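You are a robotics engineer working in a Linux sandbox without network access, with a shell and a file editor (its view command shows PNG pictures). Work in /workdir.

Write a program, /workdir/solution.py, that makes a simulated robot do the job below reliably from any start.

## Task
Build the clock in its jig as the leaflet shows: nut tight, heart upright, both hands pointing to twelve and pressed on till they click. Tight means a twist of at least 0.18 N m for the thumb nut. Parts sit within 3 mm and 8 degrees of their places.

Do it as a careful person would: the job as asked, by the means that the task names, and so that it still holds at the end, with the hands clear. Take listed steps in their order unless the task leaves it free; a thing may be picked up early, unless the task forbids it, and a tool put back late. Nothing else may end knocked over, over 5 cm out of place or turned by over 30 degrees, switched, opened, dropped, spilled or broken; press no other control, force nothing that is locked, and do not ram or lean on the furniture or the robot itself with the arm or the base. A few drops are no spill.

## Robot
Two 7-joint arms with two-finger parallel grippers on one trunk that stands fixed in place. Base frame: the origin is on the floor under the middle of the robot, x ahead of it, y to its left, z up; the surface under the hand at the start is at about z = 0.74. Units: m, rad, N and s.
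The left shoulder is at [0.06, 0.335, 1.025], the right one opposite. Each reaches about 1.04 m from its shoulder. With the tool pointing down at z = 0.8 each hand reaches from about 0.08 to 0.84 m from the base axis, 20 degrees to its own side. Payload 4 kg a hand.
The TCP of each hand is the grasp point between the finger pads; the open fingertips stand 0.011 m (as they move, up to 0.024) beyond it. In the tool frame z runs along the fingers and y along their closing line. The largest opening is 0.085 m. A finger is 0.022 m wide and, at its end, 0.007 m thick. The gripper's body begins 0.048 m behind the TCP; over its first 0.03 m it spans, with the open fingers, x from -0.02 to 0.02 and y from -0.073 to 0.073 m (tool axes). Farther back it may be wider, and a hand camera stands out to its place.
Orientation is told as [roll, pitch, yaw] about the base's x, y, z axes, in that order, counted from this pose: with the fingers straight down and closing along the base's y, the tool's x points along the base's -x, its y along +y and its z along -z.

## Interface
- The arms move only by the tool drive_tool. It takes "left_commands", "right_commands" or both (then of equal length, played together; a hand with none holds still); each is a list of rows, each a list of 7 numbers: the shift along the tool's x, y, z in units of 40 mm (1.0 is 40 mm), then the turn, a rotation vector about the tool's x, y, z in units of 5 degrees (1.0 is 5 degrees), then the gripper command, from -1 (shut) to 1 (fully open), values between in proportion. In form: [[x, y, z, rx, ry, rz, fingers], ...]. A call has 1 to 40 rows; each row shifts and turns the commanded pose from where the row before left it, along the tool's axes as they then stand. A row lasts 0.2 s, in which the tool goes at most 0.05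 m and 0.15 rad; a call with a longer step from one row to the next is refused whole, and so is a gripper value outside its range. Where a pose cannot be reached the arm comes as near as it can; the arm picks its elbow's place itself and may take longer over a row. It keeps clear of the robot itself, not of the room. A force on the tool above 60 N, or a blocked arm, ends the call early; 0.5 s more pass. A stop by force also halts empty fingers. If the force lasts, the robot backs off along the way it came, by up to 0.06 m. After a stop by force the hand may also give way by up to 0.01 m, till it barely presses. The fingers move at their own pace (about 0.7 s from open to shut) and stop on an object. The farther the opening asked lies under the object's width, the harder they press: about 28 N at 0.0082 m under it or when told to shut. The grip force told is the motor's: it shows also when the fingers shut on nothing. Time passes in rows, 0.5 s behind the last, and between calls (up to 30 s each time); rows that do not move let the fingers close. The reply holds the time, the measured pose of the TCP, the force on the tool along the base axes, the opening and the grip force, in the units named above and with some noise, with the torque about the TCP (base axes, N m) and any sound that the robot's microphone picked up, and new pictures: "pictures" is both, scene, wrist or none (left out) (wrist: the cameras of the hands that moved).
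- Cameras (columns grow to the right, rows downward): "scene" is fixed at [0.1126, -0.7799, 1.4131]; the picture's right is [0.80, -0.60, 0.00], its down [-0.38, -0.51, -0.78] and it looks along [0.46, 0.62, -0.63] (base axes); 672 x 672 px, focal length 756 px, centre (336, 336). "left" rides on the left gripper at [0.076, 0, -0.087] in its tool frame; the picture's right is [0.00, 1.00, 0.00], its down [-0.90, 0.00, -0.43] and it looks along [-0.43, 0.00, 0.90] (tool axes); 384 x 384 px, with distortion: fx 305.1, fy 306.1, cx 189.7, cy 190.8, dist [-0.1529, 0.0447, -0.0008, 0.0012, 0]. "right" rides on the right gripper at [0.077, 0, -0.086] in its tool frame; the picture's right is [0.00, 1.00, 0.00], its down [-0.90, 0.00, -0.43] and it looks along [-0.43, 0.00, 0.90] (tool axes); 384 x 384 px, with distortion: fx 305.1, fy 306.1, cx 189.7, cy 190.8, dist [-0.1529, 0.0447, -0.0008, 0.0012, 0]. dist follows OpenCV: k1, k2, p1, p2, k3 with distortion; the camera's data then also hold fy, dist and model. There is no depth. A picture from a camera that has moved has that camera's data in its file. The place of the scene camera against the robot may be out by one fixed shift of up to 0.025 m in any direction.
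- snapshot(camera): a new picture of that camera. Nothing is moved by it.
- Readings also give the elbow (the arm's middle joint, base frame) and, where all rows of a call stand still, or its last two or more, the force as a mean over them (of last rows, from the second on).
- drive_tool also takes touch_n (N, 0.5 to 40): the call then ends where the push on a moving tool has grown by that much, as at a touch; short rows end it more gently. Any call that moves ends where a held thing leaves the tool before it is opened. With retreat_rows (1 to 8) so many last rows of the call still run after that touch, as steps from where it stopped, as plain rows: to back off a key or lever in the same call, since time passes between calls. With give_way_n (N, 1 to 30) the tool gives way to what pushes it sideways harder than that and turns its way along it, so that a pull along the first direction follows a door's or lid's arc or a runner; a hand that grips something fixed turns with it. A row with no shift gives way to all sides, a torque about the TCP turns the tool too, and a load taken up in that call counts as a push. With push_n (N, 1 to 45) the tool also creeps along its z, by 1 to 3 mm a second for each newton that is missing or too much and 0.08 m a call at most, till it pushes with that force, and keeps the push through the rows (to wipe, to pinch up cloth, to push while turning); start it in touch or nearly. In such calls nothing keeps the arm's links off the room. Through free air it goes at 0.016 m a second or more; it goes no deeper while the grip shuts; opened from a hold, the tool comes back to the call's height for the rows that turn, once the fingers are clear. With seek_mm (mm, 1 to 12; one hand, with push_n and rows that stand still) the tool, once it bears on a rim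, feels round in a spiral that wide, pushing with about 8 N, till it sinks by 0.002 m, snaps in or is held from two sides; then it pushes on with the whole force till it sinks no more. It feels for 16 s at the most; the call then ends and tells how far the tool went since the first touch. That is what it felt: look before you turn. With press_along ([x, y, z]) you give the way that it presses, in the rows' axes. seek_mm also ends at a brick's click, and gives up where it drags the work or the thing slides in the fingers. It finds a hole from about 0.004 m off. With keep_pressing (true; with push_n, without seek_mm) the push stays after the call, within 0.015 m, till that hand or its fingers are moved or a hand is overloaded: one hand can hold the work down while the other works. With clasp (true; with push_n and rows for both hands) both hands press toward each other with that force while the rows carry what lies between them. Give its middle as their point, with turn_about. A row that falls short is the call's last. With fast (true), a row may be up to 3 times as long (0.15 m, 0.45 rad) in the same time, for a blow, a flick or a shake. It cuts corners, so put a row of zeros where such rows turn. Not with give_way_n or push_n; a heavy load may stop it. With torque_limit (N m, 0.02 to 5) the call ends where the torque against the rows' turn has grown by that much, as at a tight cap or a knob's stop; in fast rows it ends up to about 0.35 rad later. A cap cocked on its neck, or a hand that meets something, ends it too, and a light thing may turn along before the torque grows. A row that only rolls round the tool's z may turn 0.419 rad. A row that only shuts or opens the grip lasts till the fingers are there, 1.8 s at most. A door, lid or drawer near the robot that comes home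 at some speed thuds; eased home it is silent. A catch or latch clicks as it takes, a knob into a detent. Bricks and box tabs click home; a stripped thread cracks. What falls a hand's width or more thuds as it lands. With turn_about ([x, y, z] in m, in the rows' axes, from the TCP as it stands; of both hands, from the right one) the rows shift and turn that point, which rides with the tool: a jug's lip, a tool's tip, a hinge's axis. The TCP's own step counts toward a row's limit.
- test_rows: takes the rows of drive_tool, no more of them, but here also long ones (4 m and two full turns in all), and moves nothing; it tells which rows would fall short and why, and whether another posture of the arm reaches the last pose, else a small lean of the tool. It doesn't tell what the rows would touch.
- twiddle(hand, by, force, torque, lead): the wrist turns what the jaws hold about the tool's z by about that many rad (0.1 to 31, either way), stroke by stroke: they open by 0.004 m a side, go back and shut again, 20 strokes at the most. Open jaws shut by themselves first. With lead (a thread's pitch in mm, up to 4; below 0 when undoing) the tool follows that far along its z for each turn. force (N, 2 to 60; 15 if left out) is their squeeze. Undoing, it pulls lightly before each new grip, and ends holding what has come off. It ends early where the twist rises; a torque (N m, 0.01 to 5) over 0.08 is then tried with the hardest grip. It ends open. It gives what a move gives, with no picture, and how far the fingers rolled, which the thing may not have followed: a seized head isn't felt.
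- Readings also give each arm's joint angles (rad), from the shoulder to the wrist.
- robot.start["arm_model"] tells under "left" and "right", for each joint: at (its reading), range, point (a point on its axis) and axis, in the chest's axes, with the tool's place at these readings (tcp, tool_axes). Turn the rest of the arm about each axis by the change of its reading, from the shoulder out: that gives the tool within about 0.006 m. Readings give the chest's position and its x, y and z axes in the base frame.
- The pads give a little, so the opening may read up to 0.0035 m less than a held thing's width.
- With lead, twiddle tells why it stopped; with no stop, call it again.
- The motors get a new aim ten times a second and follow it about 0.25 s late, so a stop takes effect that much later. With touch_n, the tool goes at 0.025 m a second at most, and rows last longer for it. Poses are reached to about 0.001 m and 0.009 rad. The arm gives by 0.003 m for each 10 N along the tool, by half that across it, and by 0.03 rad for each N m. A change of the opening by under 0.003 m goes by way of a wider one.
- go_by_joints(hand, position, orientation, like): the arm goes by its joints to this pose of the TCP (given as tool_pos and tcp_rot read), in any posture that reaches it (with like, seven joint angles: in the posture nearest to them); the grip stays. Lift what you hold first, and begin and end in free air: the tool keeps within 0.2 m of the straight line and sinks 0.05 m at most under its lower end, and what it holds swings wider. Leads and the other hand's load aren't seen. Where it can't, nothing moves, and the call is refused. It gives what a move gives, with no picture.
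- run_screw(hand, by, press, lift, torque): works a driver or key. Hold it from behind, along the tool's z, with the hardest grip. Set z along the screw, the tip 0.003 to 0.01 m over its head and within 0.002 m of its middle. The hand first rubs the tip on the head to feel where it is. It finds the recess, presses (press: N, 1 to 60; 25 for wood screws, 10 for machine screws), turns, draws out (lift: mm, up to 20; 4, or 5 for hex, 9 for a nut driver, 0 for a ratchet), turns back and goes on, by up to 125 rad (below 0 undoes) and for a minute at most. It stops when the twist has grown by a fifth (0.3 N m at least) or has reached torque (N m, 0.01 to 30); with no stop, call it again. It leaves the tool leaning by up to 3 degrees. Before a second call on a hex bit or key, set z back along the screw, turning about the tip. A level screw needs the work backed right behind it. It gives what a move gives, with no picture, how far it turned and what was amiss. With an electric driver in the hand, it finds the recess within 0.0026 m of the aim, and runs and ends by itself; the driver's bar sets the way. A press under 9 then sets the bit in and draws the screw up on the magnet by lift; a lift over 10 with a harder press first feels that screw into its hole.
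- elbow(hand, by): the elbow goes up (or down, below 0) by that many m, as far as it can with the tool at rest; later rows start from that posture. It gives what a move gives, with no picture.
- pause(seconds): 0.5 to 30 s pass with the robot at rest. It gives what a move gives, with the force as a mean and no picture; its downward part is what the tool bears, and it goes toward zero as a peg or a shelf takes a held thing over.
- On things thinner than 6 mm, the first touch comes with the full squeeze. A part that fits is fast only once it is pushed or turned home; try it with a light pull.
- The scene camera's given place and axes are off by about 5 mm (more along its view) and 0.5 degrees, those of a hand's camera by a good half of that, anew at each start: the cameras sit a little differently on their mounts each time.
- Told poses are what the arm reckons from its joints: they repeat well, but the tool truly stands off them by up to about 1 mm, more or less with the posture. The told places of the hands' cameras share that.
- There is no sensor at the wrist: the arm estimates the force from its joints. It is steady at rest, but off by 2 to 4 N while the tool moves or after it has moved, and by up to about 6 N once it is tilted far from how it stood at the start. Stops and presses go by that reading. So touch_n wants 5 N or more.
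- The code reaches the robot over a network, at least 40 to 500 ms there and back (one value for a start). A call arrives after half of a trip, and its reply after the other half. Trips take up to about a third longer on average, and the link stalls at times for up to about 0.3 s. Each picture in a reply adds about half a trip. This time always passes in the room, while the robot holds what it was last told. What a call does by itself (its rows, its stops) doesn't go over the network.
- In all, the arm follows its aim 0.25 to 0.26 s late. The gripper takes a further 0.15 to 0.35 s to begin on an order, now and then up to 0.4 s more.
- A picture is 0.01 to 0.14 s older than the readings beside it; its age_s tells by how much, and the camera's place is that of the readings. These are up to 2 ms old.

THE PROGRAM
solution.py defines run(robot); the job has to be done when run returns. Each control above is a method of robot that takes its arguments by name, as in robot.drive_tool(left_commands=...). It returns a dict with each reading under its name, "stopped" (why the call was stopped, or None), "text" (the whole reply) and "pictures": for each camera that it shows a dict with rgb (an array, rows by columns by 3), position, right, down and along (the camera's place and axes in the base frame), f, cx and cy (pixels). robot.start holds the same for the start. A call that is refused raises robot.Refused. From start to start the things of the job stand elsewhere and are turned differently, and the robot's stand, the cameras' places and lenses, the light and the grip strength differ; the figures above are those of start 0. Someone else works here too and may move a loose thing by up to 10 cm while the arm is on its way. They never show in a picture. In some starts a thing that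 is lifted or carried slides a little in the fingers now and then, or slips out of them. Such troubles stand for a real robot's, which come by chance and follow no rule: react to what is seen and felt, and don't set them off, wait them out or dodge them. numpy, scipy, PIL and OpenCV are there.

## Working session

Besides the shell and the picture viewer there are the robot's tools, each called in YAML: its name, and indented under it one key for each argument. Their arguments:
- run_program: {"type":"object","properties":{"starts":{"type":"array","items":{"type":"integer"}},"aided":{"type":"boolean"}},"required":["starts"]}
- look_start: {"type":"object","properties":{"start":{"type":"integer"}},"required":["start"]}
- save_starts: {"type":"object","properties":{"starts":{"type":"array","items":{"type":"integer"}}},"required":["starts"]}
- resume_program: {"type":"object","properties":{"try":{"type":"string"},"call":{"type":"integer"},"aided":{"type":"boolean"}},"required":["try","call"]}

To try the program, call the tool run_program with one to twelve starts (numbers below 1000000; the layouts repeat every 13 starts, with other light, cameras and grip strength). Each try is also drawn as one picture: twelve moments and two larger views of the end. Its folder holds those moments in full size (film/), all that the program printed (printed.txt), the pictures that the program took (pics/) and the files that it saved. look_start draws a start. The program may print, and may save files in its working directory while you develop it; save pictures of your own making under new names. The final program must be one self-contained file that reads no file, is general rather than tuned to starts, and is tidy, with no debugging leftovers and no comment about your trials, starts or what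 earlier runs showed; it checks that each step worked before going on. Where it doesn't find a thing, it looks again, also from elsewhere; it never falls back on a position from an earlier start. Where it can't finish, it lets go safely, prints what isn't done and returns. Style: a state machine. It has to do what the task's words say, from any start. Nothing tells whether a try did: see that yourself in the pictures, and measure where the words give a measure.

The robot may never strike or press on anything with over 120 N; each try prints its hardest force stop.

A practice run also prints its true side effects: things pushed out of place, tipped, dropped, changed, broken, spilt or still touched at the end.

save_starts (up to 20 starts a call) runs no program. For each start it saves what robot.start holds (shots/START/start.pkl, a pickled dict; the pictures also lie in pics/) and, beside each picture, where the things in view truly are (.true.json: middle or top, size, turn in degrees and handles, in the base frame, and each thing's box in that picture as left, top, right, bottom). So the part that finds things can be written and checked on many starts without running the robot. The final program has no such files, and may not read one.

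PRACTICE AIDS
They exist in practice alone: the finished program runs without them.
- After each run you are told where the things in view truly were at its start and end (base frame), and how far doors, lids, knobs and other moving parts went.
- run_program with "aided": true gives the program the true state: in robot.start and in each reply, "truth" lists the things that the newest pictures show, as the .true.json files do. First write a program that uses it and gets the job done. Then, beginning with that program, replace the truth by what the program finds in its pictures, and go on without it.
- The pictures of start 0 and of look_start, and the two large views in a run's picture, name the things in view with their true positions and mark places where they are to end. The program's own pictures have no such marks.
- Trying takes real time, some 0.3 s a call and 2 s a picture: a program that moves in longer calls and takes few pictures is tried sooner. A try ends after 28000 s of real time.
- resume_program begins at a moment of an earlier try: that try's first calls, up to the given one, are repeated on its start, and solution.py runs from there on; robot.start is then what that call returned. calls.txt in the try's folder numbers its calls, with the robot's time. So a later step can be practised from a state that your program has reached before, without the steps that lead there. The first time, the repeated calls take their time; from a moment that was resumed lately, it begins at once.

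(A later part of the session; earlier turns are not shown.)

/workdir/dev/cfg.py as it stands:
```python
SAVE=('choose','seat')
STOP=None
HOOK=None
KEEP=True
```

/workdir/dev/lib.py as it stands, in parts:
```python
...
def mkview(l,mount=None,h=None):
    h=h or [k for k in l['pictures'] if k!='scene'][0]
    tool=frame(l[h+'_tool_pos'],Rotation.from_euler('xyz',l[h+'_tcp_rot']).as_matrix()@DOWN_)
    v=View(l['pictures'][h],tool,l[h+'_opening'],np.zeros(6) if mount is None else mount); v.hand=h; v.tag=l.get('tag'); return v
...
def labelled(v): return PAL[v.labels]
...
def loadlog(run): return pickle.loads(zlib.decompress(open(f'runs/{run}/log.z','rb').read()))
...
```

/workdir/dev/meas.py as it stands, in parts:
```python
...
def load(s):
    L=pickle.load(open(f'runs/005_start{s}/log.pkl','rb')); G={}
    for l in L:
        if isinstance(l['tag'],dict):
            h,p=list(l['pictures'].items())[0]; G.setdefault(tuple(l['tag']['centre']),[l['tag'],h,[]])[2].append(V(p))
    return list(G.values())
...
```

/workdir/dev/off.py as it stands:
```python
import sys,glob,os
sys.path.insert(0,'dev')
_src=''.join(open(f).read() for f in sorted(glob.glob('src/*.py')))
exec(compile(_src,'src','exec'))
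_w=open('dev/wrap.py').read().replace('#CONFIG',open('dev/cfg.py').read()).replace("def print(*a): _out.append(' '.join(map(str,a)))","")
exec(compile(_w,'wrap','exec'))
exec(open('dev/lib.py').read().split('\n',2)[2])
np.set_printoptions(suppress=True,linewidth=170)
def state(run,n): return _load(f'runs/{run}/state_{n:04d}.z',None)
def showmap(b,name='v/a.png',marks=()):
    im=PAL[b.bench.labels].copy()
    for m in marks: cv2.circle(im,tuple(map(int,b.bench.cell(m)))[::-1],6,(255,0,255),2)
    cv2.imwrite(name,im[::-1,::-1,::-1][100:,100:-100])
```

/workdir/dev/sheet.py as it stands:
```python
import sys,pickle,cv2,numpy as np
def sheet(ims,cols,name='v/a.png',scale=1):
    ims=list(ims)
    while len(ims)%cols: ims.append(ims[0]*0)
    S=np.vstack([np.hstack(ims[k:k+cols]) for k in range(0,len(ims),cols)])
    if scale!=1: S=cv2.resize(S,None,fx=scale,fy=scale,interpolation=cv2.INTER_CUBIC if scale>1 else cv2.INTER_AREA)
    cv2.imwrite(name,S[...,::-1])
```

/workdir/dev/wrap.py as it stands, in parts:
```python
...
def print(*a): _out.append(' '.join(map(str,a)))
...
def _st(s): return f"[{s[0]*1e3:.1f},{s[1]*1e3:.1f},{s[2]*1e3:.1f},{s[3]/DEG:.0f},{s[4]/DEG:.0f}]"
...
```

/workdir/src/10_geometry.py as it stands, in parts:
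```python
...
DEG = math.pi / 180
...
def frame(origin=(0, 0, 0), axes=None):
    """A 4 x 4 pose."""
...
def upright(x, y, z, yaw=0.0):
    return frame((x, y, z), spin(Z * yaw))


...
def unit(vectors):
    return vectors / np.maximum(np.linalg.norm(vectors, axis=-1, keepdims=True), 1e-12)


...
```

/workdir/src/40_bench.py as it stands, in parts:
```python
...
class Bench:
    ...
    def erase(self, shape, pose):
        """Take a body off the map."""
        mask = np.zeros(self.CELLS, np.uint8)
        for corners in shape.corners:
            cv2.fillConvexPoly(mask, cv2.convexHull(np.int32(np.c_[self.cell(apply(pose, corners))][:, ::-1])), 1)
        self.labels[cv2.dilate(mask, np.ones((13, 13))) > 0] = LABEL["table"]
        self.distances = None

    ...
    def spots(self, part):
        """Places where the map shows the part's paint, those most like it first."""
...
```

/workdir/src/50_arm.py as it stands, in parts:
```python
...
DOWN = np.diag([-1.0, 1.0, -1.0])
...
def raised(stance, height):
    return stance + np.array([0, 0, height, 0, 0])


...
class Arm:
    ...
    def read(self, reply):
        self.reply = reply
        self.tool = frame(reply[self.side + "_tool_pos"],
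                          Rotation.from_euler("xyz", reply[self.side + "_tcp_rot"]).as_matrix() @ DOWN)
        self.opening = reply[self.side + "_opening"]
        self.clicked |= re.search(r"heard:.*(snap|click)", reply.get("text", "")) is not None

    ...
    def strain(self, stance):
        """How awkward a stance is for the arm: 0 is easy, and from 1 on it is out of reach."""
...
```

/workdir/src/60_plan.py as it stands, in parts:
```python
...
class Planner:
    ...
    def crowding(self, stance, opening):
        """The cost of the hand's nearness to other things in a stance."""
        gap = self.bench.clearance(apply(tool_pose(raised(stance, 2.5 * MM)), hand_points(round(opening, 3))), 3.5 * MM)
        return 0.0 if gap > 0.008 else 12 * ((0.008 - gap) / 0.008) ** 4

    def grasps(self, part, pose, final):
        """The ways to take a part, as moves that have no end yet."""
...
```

```bash
cd /workdir; sed -n '/point hour hand/,/locate minute/p' runs/015_start0/debug.txt | cut -c1-230 | head -30; echo ======; sed -n '/align hour hand/,$p' runs/015_start7/debug.txt | cut -c1-230 | head -48
```

```text
#271 t969.4 point hour hand (1406)
   lower short [607.6,-182.9,826.8,202,32] [ 608.6 -183.5  832.9] [-3.0, 3.6, 11.1] [1.22, 1.321, 1.08, 0.644, -0.513, 1.229, -1.157]
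   #274 hold d[-0.2 -0.2  0.1] w[ 0.4 -1.  -0.6] lean 0 ag 0.92 0.4s truth-fit [ 0.7  0.6 -1.4] tilt 1 yaw -0
#274 t974.3 seat hour hand (1420)
   #275 t977.5 drive_tool {'touch_n': 6} [ 608.  -182.8  828.6] F [-1.0, 0.8, 1.0] op 0.0144 stopped in row 5 (left): TOUCH
   #277 t980.8 drive_tool {'push_n': 8} [ 607.6 -182.5  820.2] F [-3.3, 1.7, 7.5] op 0.0144 
   #278 t982.4 drive_tool {'push_n': 20} [ 607.4 -182.6  820. ] F [-8.2, 5.1, 19.7] op 0.0144 
   opening 14.4 tool-put [-0.2  0.3 -2.8]
#278 t982.4 check hour hand (1444)
CHECK hour hand: the left hand does not come up: None
#280 t986.8 recover hour hand (1453)
#283 t993.0 locate hour hand (1459)
   #286 fit DIAL (615.2,-181.1,765.4 yaw-0.9 lean0.0) ag 0.95 d[ 0.3 -1.7  1.2] w[0.  0.  0.3]
   #286 fit HOUR_HAND (614.5,-180.8,795.3 yaw-0.5 lean0.0) ag 0.85 d[-0.6  0.3  0.6] w[0.  0.  0.4]
#286 t1004.0 plan hour hand (1470)
   cost 0.04 right grasp[614.5,-180.8,821.1,-168,0] put[615.2,-181.1,820.4,-169,0] w15.9 op24.9 final True 0.1s
#286 t1004.0 grasp hour hand (1470)
   #287 fit HOUR_HAND (614.5,-180.8,795.4 yaw-0.5 lean0.0) ag 0.90 d[-0.   0.   0.1] w[ 0.   0.  -0.1]
   opening 15.2 tool-put 
#289 t1011.2 point hour hand (1478)
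   #290 hold d[ 0.   1.3 -1.4] w[-1.1 -4.   2.4] lean 4 ag 0.95 0.5s truth-fit [-0.3 -1.  -0.3] tilt 2 yaw 0
   #292 hold d[-0.2 -0.1 -0.3] w[ 0.   0.1 -0.2] lean 4 ag 0.96 0.5s truth-fit [ 0.6 -1.3 -0.1] tilt 3 yaw 1
#292 t1015.2 seat hour hand (1491)
   #294 t1019.2 drive_tool {'push_n': 8} [ 615.1 -179.9  819.5] F [-2.8, 4.1, 7.6] op 0.0148 
   opening 14.8 tool-put [-0.1  1.2 -0.9]
#294 t1019.2 check hour hand (1501)
   #296 fit DIAL (615.0,-181.9,765.3 yaw-0.8 lean0.0) ag 0.90 d[-0.2 -0.7 -0.1] w[0. 0. 0.]
   #296 fit HOUR_HAND (614.8,-181.3,795.4 yaw-1.7 lean0.0) ag 0.94 d[-0.2  0.5  0.8] w[ 0.   0.  -0.8]
#296 t1023.5 locate minute hand (1508)
======
#322 t1079.8 align hour hand (1535)
   #323 hold d[-0.6  0.9  0. ] w[-0.  -0.2  1.2] lean 0 ag 0.94 0.6s truth-fit [ 0.1 -0.6  0. ] tilt 0 yaw 0
   #323 fit DIAL (614.9,-181.4,765.3 yaw-1.6 lean0.0) ag 0.95 d[ 0.1 -2.1  0.7] w[0. 0. 0.]
#324 t1087.0 point hour hand (1545)
   lower short [614.1,-180.6,824.5,-168,0] [ 615.6 -179.9  830.9] [-1.4, 1.7, 12.6] [0.19, 0.824, -0.129, 1.33, 0.108, 0.974, -0.126]
   #327 hold d[ 0.6  0.1 -0.1] w[-0.1 -1.7  5.4] lean 1 ag 0.87 0.6s truth-fit [-1.1 -0.8  1. ] tilt 5 yaw -2
   #329 hold d[-0.5  0.2  0.1] w[-0.  -1.9  1.2] lean 3 ag 0.92 0.6s truth-fit [-0.4 -0.9  0.8] tilt 6 yaw -0
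#329 t1094.0 seat hour hand (1567)
   #330 t1096.4 drive_tool {'touch_n': 6} [ 613.7 -180.3  821.1] F [-0.2, 0.5, 1.1] op 0.0144 stopped in row 4 (right): TOUCH
   #331 t1097.8 drive_tool {'push_n': 8} [ 614.1 -180.   820.7] F [-2.5, 0.1, 7.8] op 0.0144 
   #332 t1099.2 drive_tool {'push_n': 20} [ 614.6 -179.8  820.5] F [-6.0, -0.5, 19.9] op 0.0144 heard: snap
   opening 14.4 tool-put [0.6 0.9 0. ]
#332 t1099.2 check hour hand (1582)
CHECK hour hand: the right hand does not come up: None
#334 t1103.2 recover hour hand (1591)
#337 t1107.8 locate hour hand (1595)
   #339 fit DIAL (614.7,-181.1,765.2 yaw-1.3 lean0.0) ag 0.96 d[-0.2  0.3 -0.1] w[0.  0.  0.3]
   #339 fit HOUR_HAND (614.9,-180.6,795.3 yaw-3.3 lean0.0) ag 0.98 d[0.2 0.5 0.8] w[ 0.  0. -2.]
#339 t1112.1 plan hour hand (1600)
   cost 0.04 right grasp[614.9,-180.6,821.0,-171,0] put[614.7,-181.1,820.3,-169,0] w15.9 op24.9 final True 0.1s
#339 t1112.1 grasp hour hand (1600)
   #340 fit HOUR_HAND (615.1,-180.5,795.3 yaw-3.3 lean0.0) ag 0.97 d[0.2 0.  0. ] w[0. 0. 0.]
   opening 15.2 tool-put 
#342 t1118.6 point hour hand (1609)
   #343 hold d[-0.3  1.2  0.2] w[-0.   0.2 -0.1] lean 1 ag 0.95 0.5s truth-fit [ 0.1 -1.3  0.2] tilt 0 yaw -1
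#343 t1119.4 seat hour hand (1613)
   #344 t1121.7 drive_tool {'touch_n': 6} [ 614.1 -180.1  820.9] F [-0.4, 1.9, 1.9] op 0.0152 stopped in row 3 (right): TOUCH
   #345 t1123.1 drive_tool {'push_n': 8} [ 614.1 -180.   820.9] F [-2.1, 1.4, 7.6] op 0.0152 
   #346 t1124.5 drive_tool {'push_n': 20} [ 614.5 -179.8  820.4] F [-4.0, 0.2, 19.2] op 0.0148 
   opening 14.8 tool-put [-0.2  1.3  0.1]
#346 t1124.5 check hour hand (1625)
CHECK hour hand: the right hand does not come up: None
#348 t1128.9 recover hour hand (1632)
#351 t1133.5 locate hour hand (1637)
   #353 fit DIAL (614.5,-181.2,765.3 yaw-1.4 lean0.0) ag 0.96 d[-0.1 -0.2  0.1] w[ 0.   0.  -0.1]
   #353 fit HOUR_HAND (614.7,-180.7,795.3 yaw-3.9 lean0.0) ag 0.95 d[0.2 0.5 0.7] w[ 0.   0.  -2.5]
#353 t1137.8 plan hour hand (1642)
   cost 0.04 right grasp[614.7,-180.7,821.0,-172,0] put[614.5,-181.2,820.4,-169,0] w15.9 op24.9 final True 0.1s
#353 t1137.8 grasp hour hand (1642)
   #354 fit HOUR_HAND (614.7,-180.7,795.3 yaw-3.9 lean0.0) ag 0.95 d[-0.   0.1  0. ] w[ 0.  0. -0.]
   opening 15.2 tool-put 
#356 t1144.4 point hour hand (1650)
   #357 hold d[-0.7  0.8 -0.3] w[-0.   0.3 -0.7] lean 1 ag 0.91 0.5s truth-fit [-0.  -0.5 -0.6] tilt 0 yaw -0
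   #359 hold d[ 0.2  0.5 -0.5] w[ 0.1 -0.2  4. ] lean 1 ag 0.90 0.6s truth-fit [-0.8 -0.8  0.6] tilt 1 yaw -1
#359 t1147.8 seat hour hand (1662)
   #361 t1151.3 drive_tool {'push_n': 8} [ 614.4 -180.3  820.5] F [-0.8, 2.7, 8.1] op 0.0148 
   #362 t1152.7 drive_tool {'push_n': 20} [ 614.7 -180.1  820.3] F [-5.4, 0.8, 20.4] op 0.0148 
   opening 14.8 tool-put [ 0.2  1.1 -0.1]
```

```bash
cd /workdir && sed -n '/locate orange/,$p' runs/015_start2/debug.txt | cut -c1-200 | head -30; echo ======; sed -n '/locate movement/,$p' runs/015_start9/debug.txt | cut -c1-230 | head -30; echo =====;  sed -n '/locate thumb/,/seat thumb/p' runs/015_start6/debug.txt | cut -c1-200 | (head -12; echo ...; tail -12); echo =====;  sed -n '/locate hour/,$p' runs/015_start10/debug.txt | cut -c1-200 | head -12
```

```text
#190 t744.4 locate orange peg at 1 (1100)
#192 t755.2 survey orange peg at 1 (1111)
#202 t786.4 locate orange peg at 1 (1151)
#203 t790.8 survey orange peg at 1 (1157)
#213 t820.1 locate orange peg at 1 (1191)
#213 t820.1 survey orange peg at 1 (1191)
#223 t851.8 locate orange peg at 1 (1225)
#224 t855.9 survey orange peg at 1 (1229)
#234 t886.4 locate orange peg at 1 (1261)
#235 t890.2 finish orange peg at 1 (1265)
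Not done: fit the orange peg at 1, fit the brown peg at 11, fit the pink peg at 10, fit the purple peg at 8, fit the blue peg at 7, fit the hour hand, fit the minute hand
======
#48 t139.9 locate movement (185)
   #50 search movement (639.1,107.3,740.0 yaw178.6 lean0.0) iou 0.88 ag 0.82 paint True 2.2s
#50 t146.0 plan movement (195)
   cost 3.11 left grasp[639.1,107.3,761.8,179,0] put[614.3,-79.2,772.1,-1,0] w56.0 op65.0 final True 0.1s
#50 t146.0 grasp movement (195)
   #52 fit MOVEMENT (638.9,105.3,739.3 yaw179.9 lean0.0) ag 0.75 d[-0.2 -2.  -0.7] w[0.  0.  1.3]
   opening 56.1 tool-put 
#55 t163.7 align movement (217)
ALIGN movement: the left arm stopped on its way: None
#56 t165.3 recover movement (221)
#57 t166.7 set_down movement (224)
SET_DOWN movement: the left arm stopped on its way: None
#58 t170.2 recover movement (231)
#59 t171.4 set_down movement (233)
SET_DOWN movement: the left arm stopped on its way: None
#60 t172.4 recover movement (235)
#61 t173.6 set_down movement (237)
SET_DOWN movement: the left arm stopped on its way: None
#62 t174.6 recover movement (240)
#63 t175.8 set_down movement (243)
SET_DOWN movement: the left arm stopped on its way: None
#64 t176.7 recover movement (247)
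#65 t177.9 set_down movement (249)
SET_DOWN movement: the left arm stopped on its way: None
#66 t178.9 recover movement (252)
#67 t180.0 set_down movement (254)
SET_DOWN movement: the left arm stopped on its way: None
#68 t181.0 recover movement (257)
#69 t182.2 set_down movement (260)
SET_DOWN movement: the left arm stopped on its way: None
=====
#65 t191.6 locate thumb nut (273)
   #67 search thumb nut (881.9,-14.6,740.0 yaw8.6 lean0.0) iou 0.80 ag 0.94 paint True 0.2s
#67 t197.2 plan thumb nut (282)
PLAN thumb nut: there is no way to take it
#67 t197.2 recover thumb nut (282)
#70 t202.7 locate thumb nut (289)
   #72 search thumb nut (882.4,-14.3,740.0 yaw33.1 lean0.0) iou 0.83 ag 0.85 paint True 0.2s
#72 t207.5 plan thumb nut (295)
PLAN thumb nut: there is no way to take it
#72 t207.5 recover thumb nut (296)
#75 t212.9 locate thumb nut (302)
   #77 search thumb nut (882.2,-14.4,740.0 yaw9.3 lean0.0) iou 0.82 ag 0.84 paint True 0.2s
...
=====
#300 t1041.7 locate hour hand (1514)
   #302 search hour hand (858.1,96.3,740.0 yaw33.5 lean0.0) iou 0.92 ag 0.98 paint True 0.5s
#302 t1047.8 plan hour hand (1521)
PLAN hour hand: there is no way to take it
#302 t1047.8 recover hour hand (1521)
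#305 t1053.5 locate hour hand (1527)
   #307 search hour hand (858.1,96.4,740.0 yaw33.4 lean0.0) iou 0.92 ag 0.99 paint True 0.4s
#307 t1058.2 plan hour hand (1533)
PLAN hour hand: there is no way to take it
#307 t1058.2 recover hour hand (1533)
#310 t1063.7 locate hour hand (1539)
   #312 search hour hand (858.0,96.5,740.0 yaw33.4 lean0.0) iou 0.92 ag 0.99 paint True 0.5s
```

```bash
cd /workdir && cat dev/lib.py | head -40; python3 - <<'E'
exec(open('dev/off.py').read())
L=loadlog('015_start7')
for l in L:
    if 329<=l['n']<=348: print(l['n'],l['tag'],np.round(np.array(l['right_tool_pos'])*1e3,1),l['right_wrist_force'],l['stopped'])
L=loadlog('015_start9')
for l in L:
    if 50<=l['n']<=64: print(l['n'],l['tag'],np.round(np.array(l['left_tool_pos'])*1e3,1),l['left_tcp_rot'],l['left_joint angles'],l['left_elbow'],l['stopped'])
import pickle
s=pickle.load(open('shots/9/start.pkl','rb'))
print(s['arm_model']['left']['range'],s['arm_model']['right']['range'])
E
ls runs/015_start2/state*  | tail -2
```

```text
import sys,glob,pickle; sys.path.insert(0,'dev')
for f in sorted(glob.glob('src/[0-8]*.py')): exec(compile(open(f).read(),f,'exec'))
from sheet import sheet
DOWN_=np.diag([-1.,1,-1])
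def mkview(l,mount=None,h=None):
    h=h or [k for k in l['pictures'] if k!='scene'][0]
    tool=frame(l[h+'_tool_pos'],Rotation.from_euler('xyz',l[h+'_tcp_rot']).as_matrix()@DOWN_)
    v=View(l['pictures'][h],tool,l[h+'_opening'],np.zeros(6) if mount is None else mount); v.hand=h; v.tag=l.get('tag'); return v
PAL=np.array([(235,215,215),(255,255,255),(0,0,0),(210,180,130),(110,60,20),(255,0,0),(255,130,0),(150,130,0),(255,255,0),(0,180,0),(0,220,220),(0,60,255),(140,0,220),(255,60,200),(90,90,120)],np.uint8)
def labelled(v): return PAL[v.labels]
import zlib
def loadlog(run): return pickle.loads(zlib.decompress(open(f'runs/{run}/log.z','rb').read()))
def pics(run,ns,cols=4,scale=1):
    L={l['n']:l for l in loadlog(run)}
    ims=[]
    for n in ns:
        im=[p['rgb'] for k,p in L[n]['pictures'].items() if k!='scene'][0].copy(); cv2.putText(im,f"{n} {L[n]['tag']}",(3,14),0,0.5,(0,0,0),2); cv2.putText(im,f"{n} {L[n]['tag']}",(3,14),0,0.5,(255,255,255),1); ims.append(im)
    sheet(ims,cols,scale=scale)
329 point hour hand [ 613.4 -180.1  822.5] [0.1, 0.1, 0.1] None
334 check hour hand [ 614.  -180.8  847.6] [0.9, 1.2, -0.9] None
337 recover hour hand [ 569.3 -193.5  929.5] [2.1, 2.1, -2.5] None
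338 locate hour hand [ 573.3 -191.5  879.2] [1.8, 1.6, -2.1] None
339 locate hour hand [ 618.9 -180.   889.1] [0.2, 1.8, -0.9] None
340 grasp hour hand [ 614.3 -180.6  861.2] [0.7, 0.4, -0.8] None
343 point hour hand [ 614.1 -180.2  821. ] [-1.2, 1.9, 0.7] None
348 check hour hand [ 614.5 -179.7  848.2] [0.1, 0.3, -0.2] None
50 locate movement [ 360.   520.3 1020.1] [0.002, -0.001, -2.791] [1.485, -0.592, 1.504, 1.813, 0.597, 1.407, -0.457] [0.0519, 0.559, 1.378] None
52 grasp movement [639.2 106.4 801.6] [0.004, 0.0, 3.119] [3.06, -1.196, 2.066, 1.141, 1.005, 1.316, -0.866] [0.4489, 0.347, 1.1842] None
56 align movement [637.3  82.5 807.6] [0.006, 0.0, 2.735] [3.061, -1.386, 1.656, 1.098, 1.363, 1.576, -0.604] [0.4719, 0.3509, 1.108] None
58 set_down movement [438.1  40.  800.8] [0.002, 0.004, 1.384] [3.058, -1.396, 1.538, 1.756, 1.393, 1.567, 0.082] [0.4728, 0.3531, 1.1039] None
60 set_down movement [432.   39.  809.1] [-0.009, -0.002, 1.339] [3.061, -1.353, 1.559, 1.773, 1.363, 1.539, 0.112] [0.4689, 0.351, 1.1218] None
62 set_down movement [427.5  38.5 817.2] [0.0, 0.002, 1.302] [3.061, -1.237, 1.667, 1.773, 1.26, 1.415, 0.188] [0.4551, 0.3491, 1.1691] None
64 set_down movement [423.2  37.9 822.7] [0.0, 0.005, 1.271] [3.061, -1.234, 1.648, 1.778, 1.253, 1.428, 0.209] [0.455, 0.35, 1.1697] None
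[[-3.05433, 3.05433], [-2.19911, 2.19911], [-3.05433, 3.05433], [0.03491, 2.53073], [-3.05433, 3.05433], [-2.04204, 2.04204], [-3.05433, 3.05433]] [[-3.05433, 3.05433], [-2.19911, 2.19911], [-3.05433, 3.05433], [0.03491, 2.53073], [-3.05433, 3.05433], [-2.04204, 2.04204], [-3.05433, 3.05433]]
runs/015_start2/state_0185.z
runs/015_start2/state_0190.z
```

```bash
cd /workdir && grep -h "heard" runs/01[35]*/debug.txt | sed 's/.*heard: \([a-z, ]*\).*/\1/' | sort | uniq -c; grep -h -B3 "heard" runs/01[35]*/debug.txt | grep "^#" | awk '{print $3,$4,$5}' | sort | uniq -c; python3 - <<'E'
exec(open('dev/off.py').read())
def swivel(l,s):
    sg=1 if s=='left' else -1
    sh=np.array([0.06,0.335*sg,1.025]); tool=frame(l[s+'_tool_pos'],Rotation.from_euler('xyz',l[s+'_tcp_rot']).as_matrix()@DOWN)
    w=tool[:3,3]-0.33*tool[:3,2]; a=unit(w-sh); e=np.array(l[s+'_elbow'])-sh; e-=a*(e@a); up=unit(Z-a*a[2])
    return math.atan2(e@np.cross(up,a),e@up)/DEG
L=loadlog('015_start9')
for l in L:
    if l['n']<=52 and 'left' in l['pictures']: print(l['n'],l['tag'][:14],np.round(np.array(l['left_tool_pos'])*1e3),np.round(np.array(l['left_tcp_rot'])/DEG),l['left_joint angles'],round(swivel(l,'left')))
import os
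for r in sorted(glob.glob('runs/015_*')):
    L=loadlog(r[5:])
    for s in ('left','right'):
        J=np.array([l[s+'_joint angles'] for l in L]); sw=[swivel(l,s) for l in L]
        print(r[9:],s,'J1',J[:,0].min(),J[:,0].max(),'J2',J[:,1].min(),'J3',J[:,2].min(),J[:,2].max(),'J5',J[:,4].min(),J[:,4].max(),'J6',J[:,5].min(),'J7',J[:,6].min(),J[:,6].max(),'sw',round(min(sw)),round(max(sw)))
E
```

```text
      1 snap
     13 snap 
      2 point hour hand
      4 point minute hand
      8 seat hour hand
      6 seat minute hand
2 survey  [ 399.  462. 1028.] [  0.  26. 168.] [0.768, -0.264, 1.197, 2.098, -0.04, 0.787, 0.7] 20
3 survey  [ 698.  440. 1028.] [   0.   26. -170.] [2.52, -0.602, 2.421, 1.332, 0.534, 0.922, -0.33] 24
4 survey  [ 669.  164. 1029.] [  0.  25. 165.] [2.887, -0.593, 2.314, 1.389, 0.604, 0.93, -0.389] 28
5 survey  [ 409.  184. 1029.] [  0.  26. 140.] [1.611, -0.286, 1.122, 2.119, 0.232, 0.716, 0.103] 22
13 calibrate  [586. 255. 870.] [ -0.  25. 172.] [2.71, -0.614, 2.389, 1.979, 1.112, 0.452, -0.962] 24
14 calibrate  [625. 238. 856.] [  -0.   10. -103.] [2.978, -0.922, 2.365, 1.318, 0.82, 1.244, -2.073] 36
15 calibrate  [628. 263. 856.] [ 0. 10. 87.] [2.576, -1.248, 1.682, 1.337, 1.096, 1.429, 0.883] 78
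16 calibrate  [646. 248. 856.] [ -0.  -5. 172.] [2.831, -1.138, 2.011, 1.094, 0.939, 1.499, -0.496] 59
52 grasp movement [639. 106. 802.] [  0.   0. 179.] [3.06, -1.196, 2.066, 1.141, 1.005, 1.316, -0.866] 58
start0 left J1 -0.688 1.712 J2 -0.094 J3 -0.426 1.192 J5 -0.586 1.129 J6 0.29 J7 -1.744 1.457 sw -61 23
start0 right J1 -1.068 1.353 J2 -0.099 J3 -1.227 1.056 J5 -0.478 0.689 J6 0.031 J7 -1.782 2.426 sw -73 58
start10 left J1 -0.724 1.613 J2 -0.091 J3 -0.672 1.58 J5 -1.1 0.866 J6 0.288 J7 -2.19 1.682 sw -93 38
start10 right J1 -0.819 1.593 J2 -0.353 J3 -1.105 1.787 J5 -0.848 0.672 J6 0.086 J7 -2.29 1.838 sw -66 55
start11 left J1 -0.579 1.66 J2 -0.093 J3 -0.377 1.178 J5 -0.658 0.883 J6 0.342 J7 -2.173 1.485 sw -48 20
start11 right J1 -1.354 1.747 J2 -0.154 J3 -1.456 1.403 J5 -1.124 0.967 J6 0.063 J7 -1.906 1.613 sw -89 79
start12 left J1 -0.939 1.408 J2 -0.094 J3 -0.96 1.194 J5 -0.473 0.314 J6 0.3 J7 -1.454 1.367 sw -39 56
start12 right J1 -0.705 1.419 J2 -0.101 J3 -1.583 1.087 J5 -0.232 1.176 J6 0.166 J7 -1.943 1.415 sw -97 60
start2 left J1 -0.738 3.033 J2 -0.757 J3 -0.766 2.48 J5 -0.712 0.935 J6 0.232 J7 -1.491 1.649 sw -76 65
start2 right J1 -2.971 1.484 J2 -0.845 J3 -2.742 0.887 J5 -0.686 1.178 J6 0.199 J7 -1.836 1.391 sw -52 47
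start5 left J1 -0.583 1.34 J2 -0.106 J3 -0.291 1.114 J5 -0.684 0.042 J6 0.257 J7 -1.262 1.536 sw -41 14
start5 right J1 -0.698 1.419 J2 -0.096 J3 -1.236 0.993 J5 -0.251 0.721 J6 0.056 J7 -1.468 1.895 sw -75 54
start6 left J1 -0.803 1.312 J2 -0.094 J3 -0.548 0.887 J5 -0.466 0.298 J6 0.349 J7 -1.459 1.393 sw -23 29
start6 right J1 -0.805 1.379 J2 -0.096 J3 -1.065 1.115 J5 -0.635 0.939 J6 0.103 J7 -1.637 1.965 sw -65 63
start7 left J1 -0.897 1.485 J2 -0.091 J3 -1.129 0.674 J5 -0.461 1.241 J6 0.288 J7 -1.824 1.522 sw -29 64
start7 right J1 -1.178 1.662 J2 -0.101 J3 -1.632 1.019 J5 -0.361 1.192 J6 0.021 J7 -2.117 1.504 sw -71 56
start9 left J1 0.768 3.061 J2 -1.396 J3 1.122 2.421 J5 -0.04 1.393 J6 0.452 J7 -2.073 0.883 sw 20 88
start9 right J1 -0.784 1.333 J2 -0.096 J3 -1.016 0.754 J5 -0.264 0.333 J6 0.065 J7 -1.339 1.656 sw -61 23
```

```bash
cd /workdir && grep -n "plan thumb\|cost\|locate" runs/015_start6/debug.txt | sed -n '/thumb/,$p' | sed -n 10,22p | cut -c1-170; python3 - <<'E'
exec(open('dev/off.py').read())
b=state('015_start10',300)
print([ (a.shoulder,a.upper,a.fore,a.hand) for a in b.arms])
part=b.steps[-2]; pose=upright(0.8581,0.0963,0.74,33.5*DEG)
print('jig',b.bench.jig[:3,3],'leaflet',b.bench.leaflet[:3,3])
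b.bench.erase(part.shape,pose)
for final in (True,False):
    ms=sorted(b.planner.grasps(part,pose,final),key=lambda m:m.cost)
    print(final,len(ms))
    for m in ms[:8]: print(round(m.cost,2),m.arm.side,_st(m.grasp),round(m.arm.strain(m.grasp),2),round(m.arm.strain(raised(m.grasp,0.06)),2),round(b.planner.crowding(m.grasp,0.025),1))
ms=sorted(b.planner.grasps(part,pose,False),key=lambda m:m.arm.strain(raised(m.grasp,0.03)))
for m in ms[:8]: print(round(m.cost,2),m.arm.side,_st(m.grasp),round(m.arm.strain(m.grasp),2),round(m.arm.strain(raised(m.grasp,0.06)),2),round(b.planner.crowding(m.grasp,0.025),1))
b=state('015_start2',190)
showmap(b,marks=b.bench.spots(b.steps[10])); print(b.steps[10].name,b.bench.spots(b.steps[10]))
E
```

```text
79:#87 t238.2 plan thumb nut (332)
82:#90 t243.6 locate thumb nut (338)
84:#92 t248.5 plan thumb nut (344)
87:#95 t253.9 locate thumb nut (350)
89:#97 t258.7 plan thumb nut (355)
90:   cost 18.11 left grasp[874.9,-12.6,767.8,164,32] put[512.6,-110.0,767.8,180,32] w25.1 op34.1 final False 0.2s
96:#106 t286.8 locate thumb nut (386)
98:#109 t297.6 plan thumb nut (397)
99:   cost 0.05 right grasp[518.1,-111.3,765.6,-141,0] put[614.1,-280.9,816.7,-165,-0] w25.1 op34.1 final True 0.1s
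121:#130 t545.9 locate square peg at 3 (834)
124:   cost 1.18 right grasp[664.3,212.3,776.4,-119,32] put[615.0,-354.4,803.7,-269,32] w17.7 op26.7 final True 0.1s
139:#143 t581.3 locate square peg at 6 (878)
142:   cost 0.77 right grasp[616.7,-156.3,774.3,-240,0] put[527.0,-281.9,801.8,-179,-0] w17.7 op22.7 final True 0.1s
[(array([ 0.06033416, -0.33537592,  1.0247    ]), 0.4207902803059976, 0.3145142445104832, 0.3095008400634803), (array([0.05886588, 0.3353236 , 1.0247    ]), 0.42082747058622494, 0.3144738144901735, 0.3095004038769578)]
jig [ 0.61459336 -0.18086779  0.74044226] leaflet [ 0.79428494 -0.15431316  0.74044226]
True 192
1.72 left [851.4,93.6,767.9,201,32] 0.36 0.45 4716.1
inf right [862.6,98.1,767.5,-158,-12] inf inf 9244.7
inf left [862.6,98.1,767.5,201,-12] inf inf 9244.7
inf right [859.7,96.9,767.5,-158,-12] inf inf 9277.8
inf left [859.7,96.9,767.5,201,-12] inf inf 9277.8
inf right [865.4,99.2,767.5,-158,-12] inf inf 8244.9
inf left [865.4,99.2,767.5,202,-12] inf inf 8244.9
inf right [856.8,95.8,767.5,-158,-12] inf inf 7304.2
False 260
1.72 left [851.4,93.6,767.9,201,32] 0.36 0.45 4716.1
2.87 left [850.1,93.2,767.7,21,-35] 0.85 0.81 3388.5
6.87 left [850.1,93.2,767.7,21,-35] 0.85 0.81 3388.5
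inf right [866.1,99.4,767.7,-158,-35] inf inf 3327.3
inf left [866.1,99.4,767.7,201,-35] inf inf 3327.3
inf right [866.1,99.4,767.7,-158,-35] inf inf 3327.3
inf left [866.1,99.4,767.7,201,-35] inf inf 3327.3
inf right [862.0,97.8,768.1,-158,-25] inf inf 6002.6
1.72 left [851.4,93.6,767.9,201,32] 0.36 0.45 4716.1
2.87 left [850.1,93.2,767.7,21,-35] 0.85 0.81 3388.5
6.87 left [850.1,93.2,767.7,21,-35] 0.85 0.81 3388.5
inf right [850.1,93.2,767.7,22,-35] 1.21 1.2 3388.5
inf right [850.1,93.2,767.7,22,-35] 1.21 1.2 3388.5
inf right [851.0,91.6,767.7,-326,-35] 1.23 1.22 11167.9
inf right [851.0,91.6,767.7,-326,-35] 1.23 1.22 11167.9
inf right [866.1,99.4,767.7,-158,-35] inf inf 3327.3
orange peg at 1 [array([0.61566129, 0.12980645])]
```

View /workdir/v/a.png

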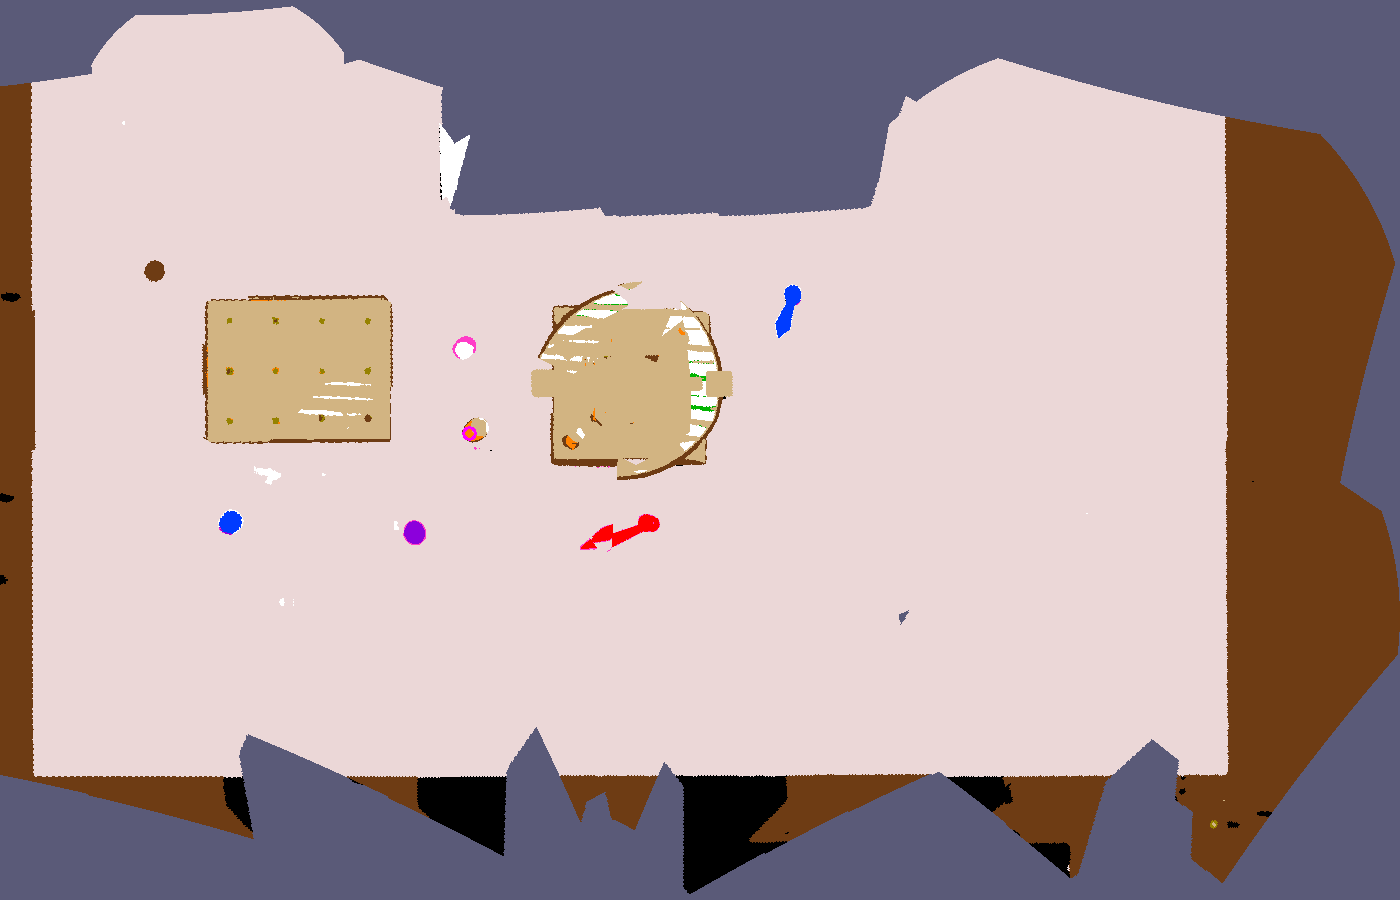

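```bash
cd /workdir && python3 - <<'E'
exec(open('dev/off.py').read())
ims=[]
for run,ns in (('015_start2',(191,192,203)),('015_start6',(66,67)),('015_start10',(301,302))):
    L={l['n']:l for l in loadlog(run)}
    for n in ns:
        v=mkview(L[n]); ims.append(v.rgb.astype(np.uint8))
        if n==191: ims.append(labelled(v))
sheet(ims,4)
E
```

```text
Traceback (most recent call last):
  File "<stdin>", line 6, in <module>
KeyError: 191
```

View /workdir/v/a.png

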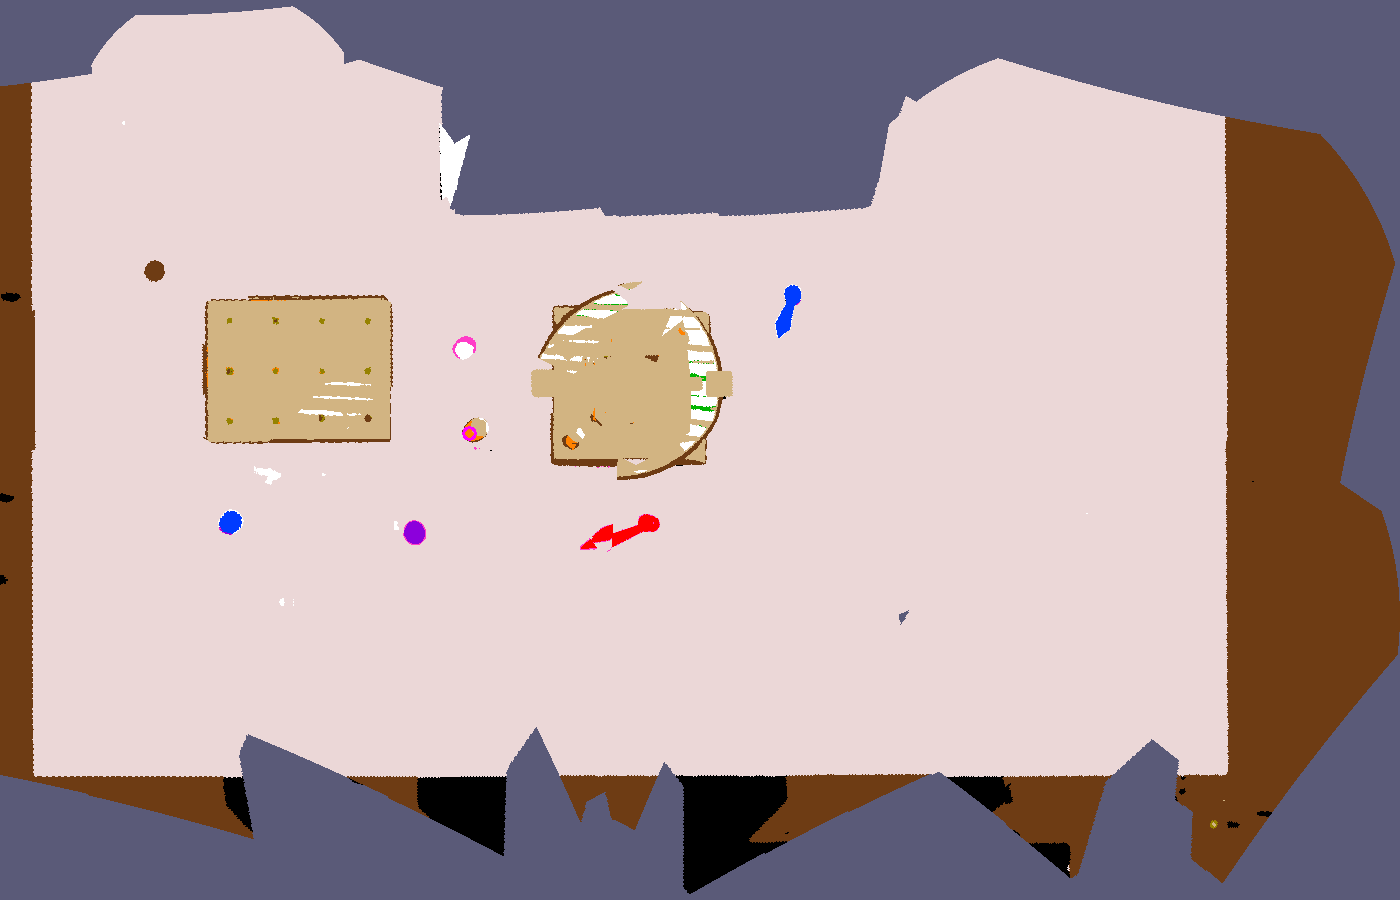

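```bash
cd /workdir && python3 - <<'E'
exec(open('dev/off.py').read())
ims=[]
for run,ns in (('015_start2',(192,203)),('015_start6',(66,67)),('015_start10',(301,302))):
    L={l['n']:l for l in loadlog(run)}
    for n in ns:
        v=mkview(L[n]); ims.append(v.rgb.astype(np.uint8))
        if run[-1]=='2': ims.append(labelled(v))
sheet(ims,4)
E
```

```text
(no output)
```

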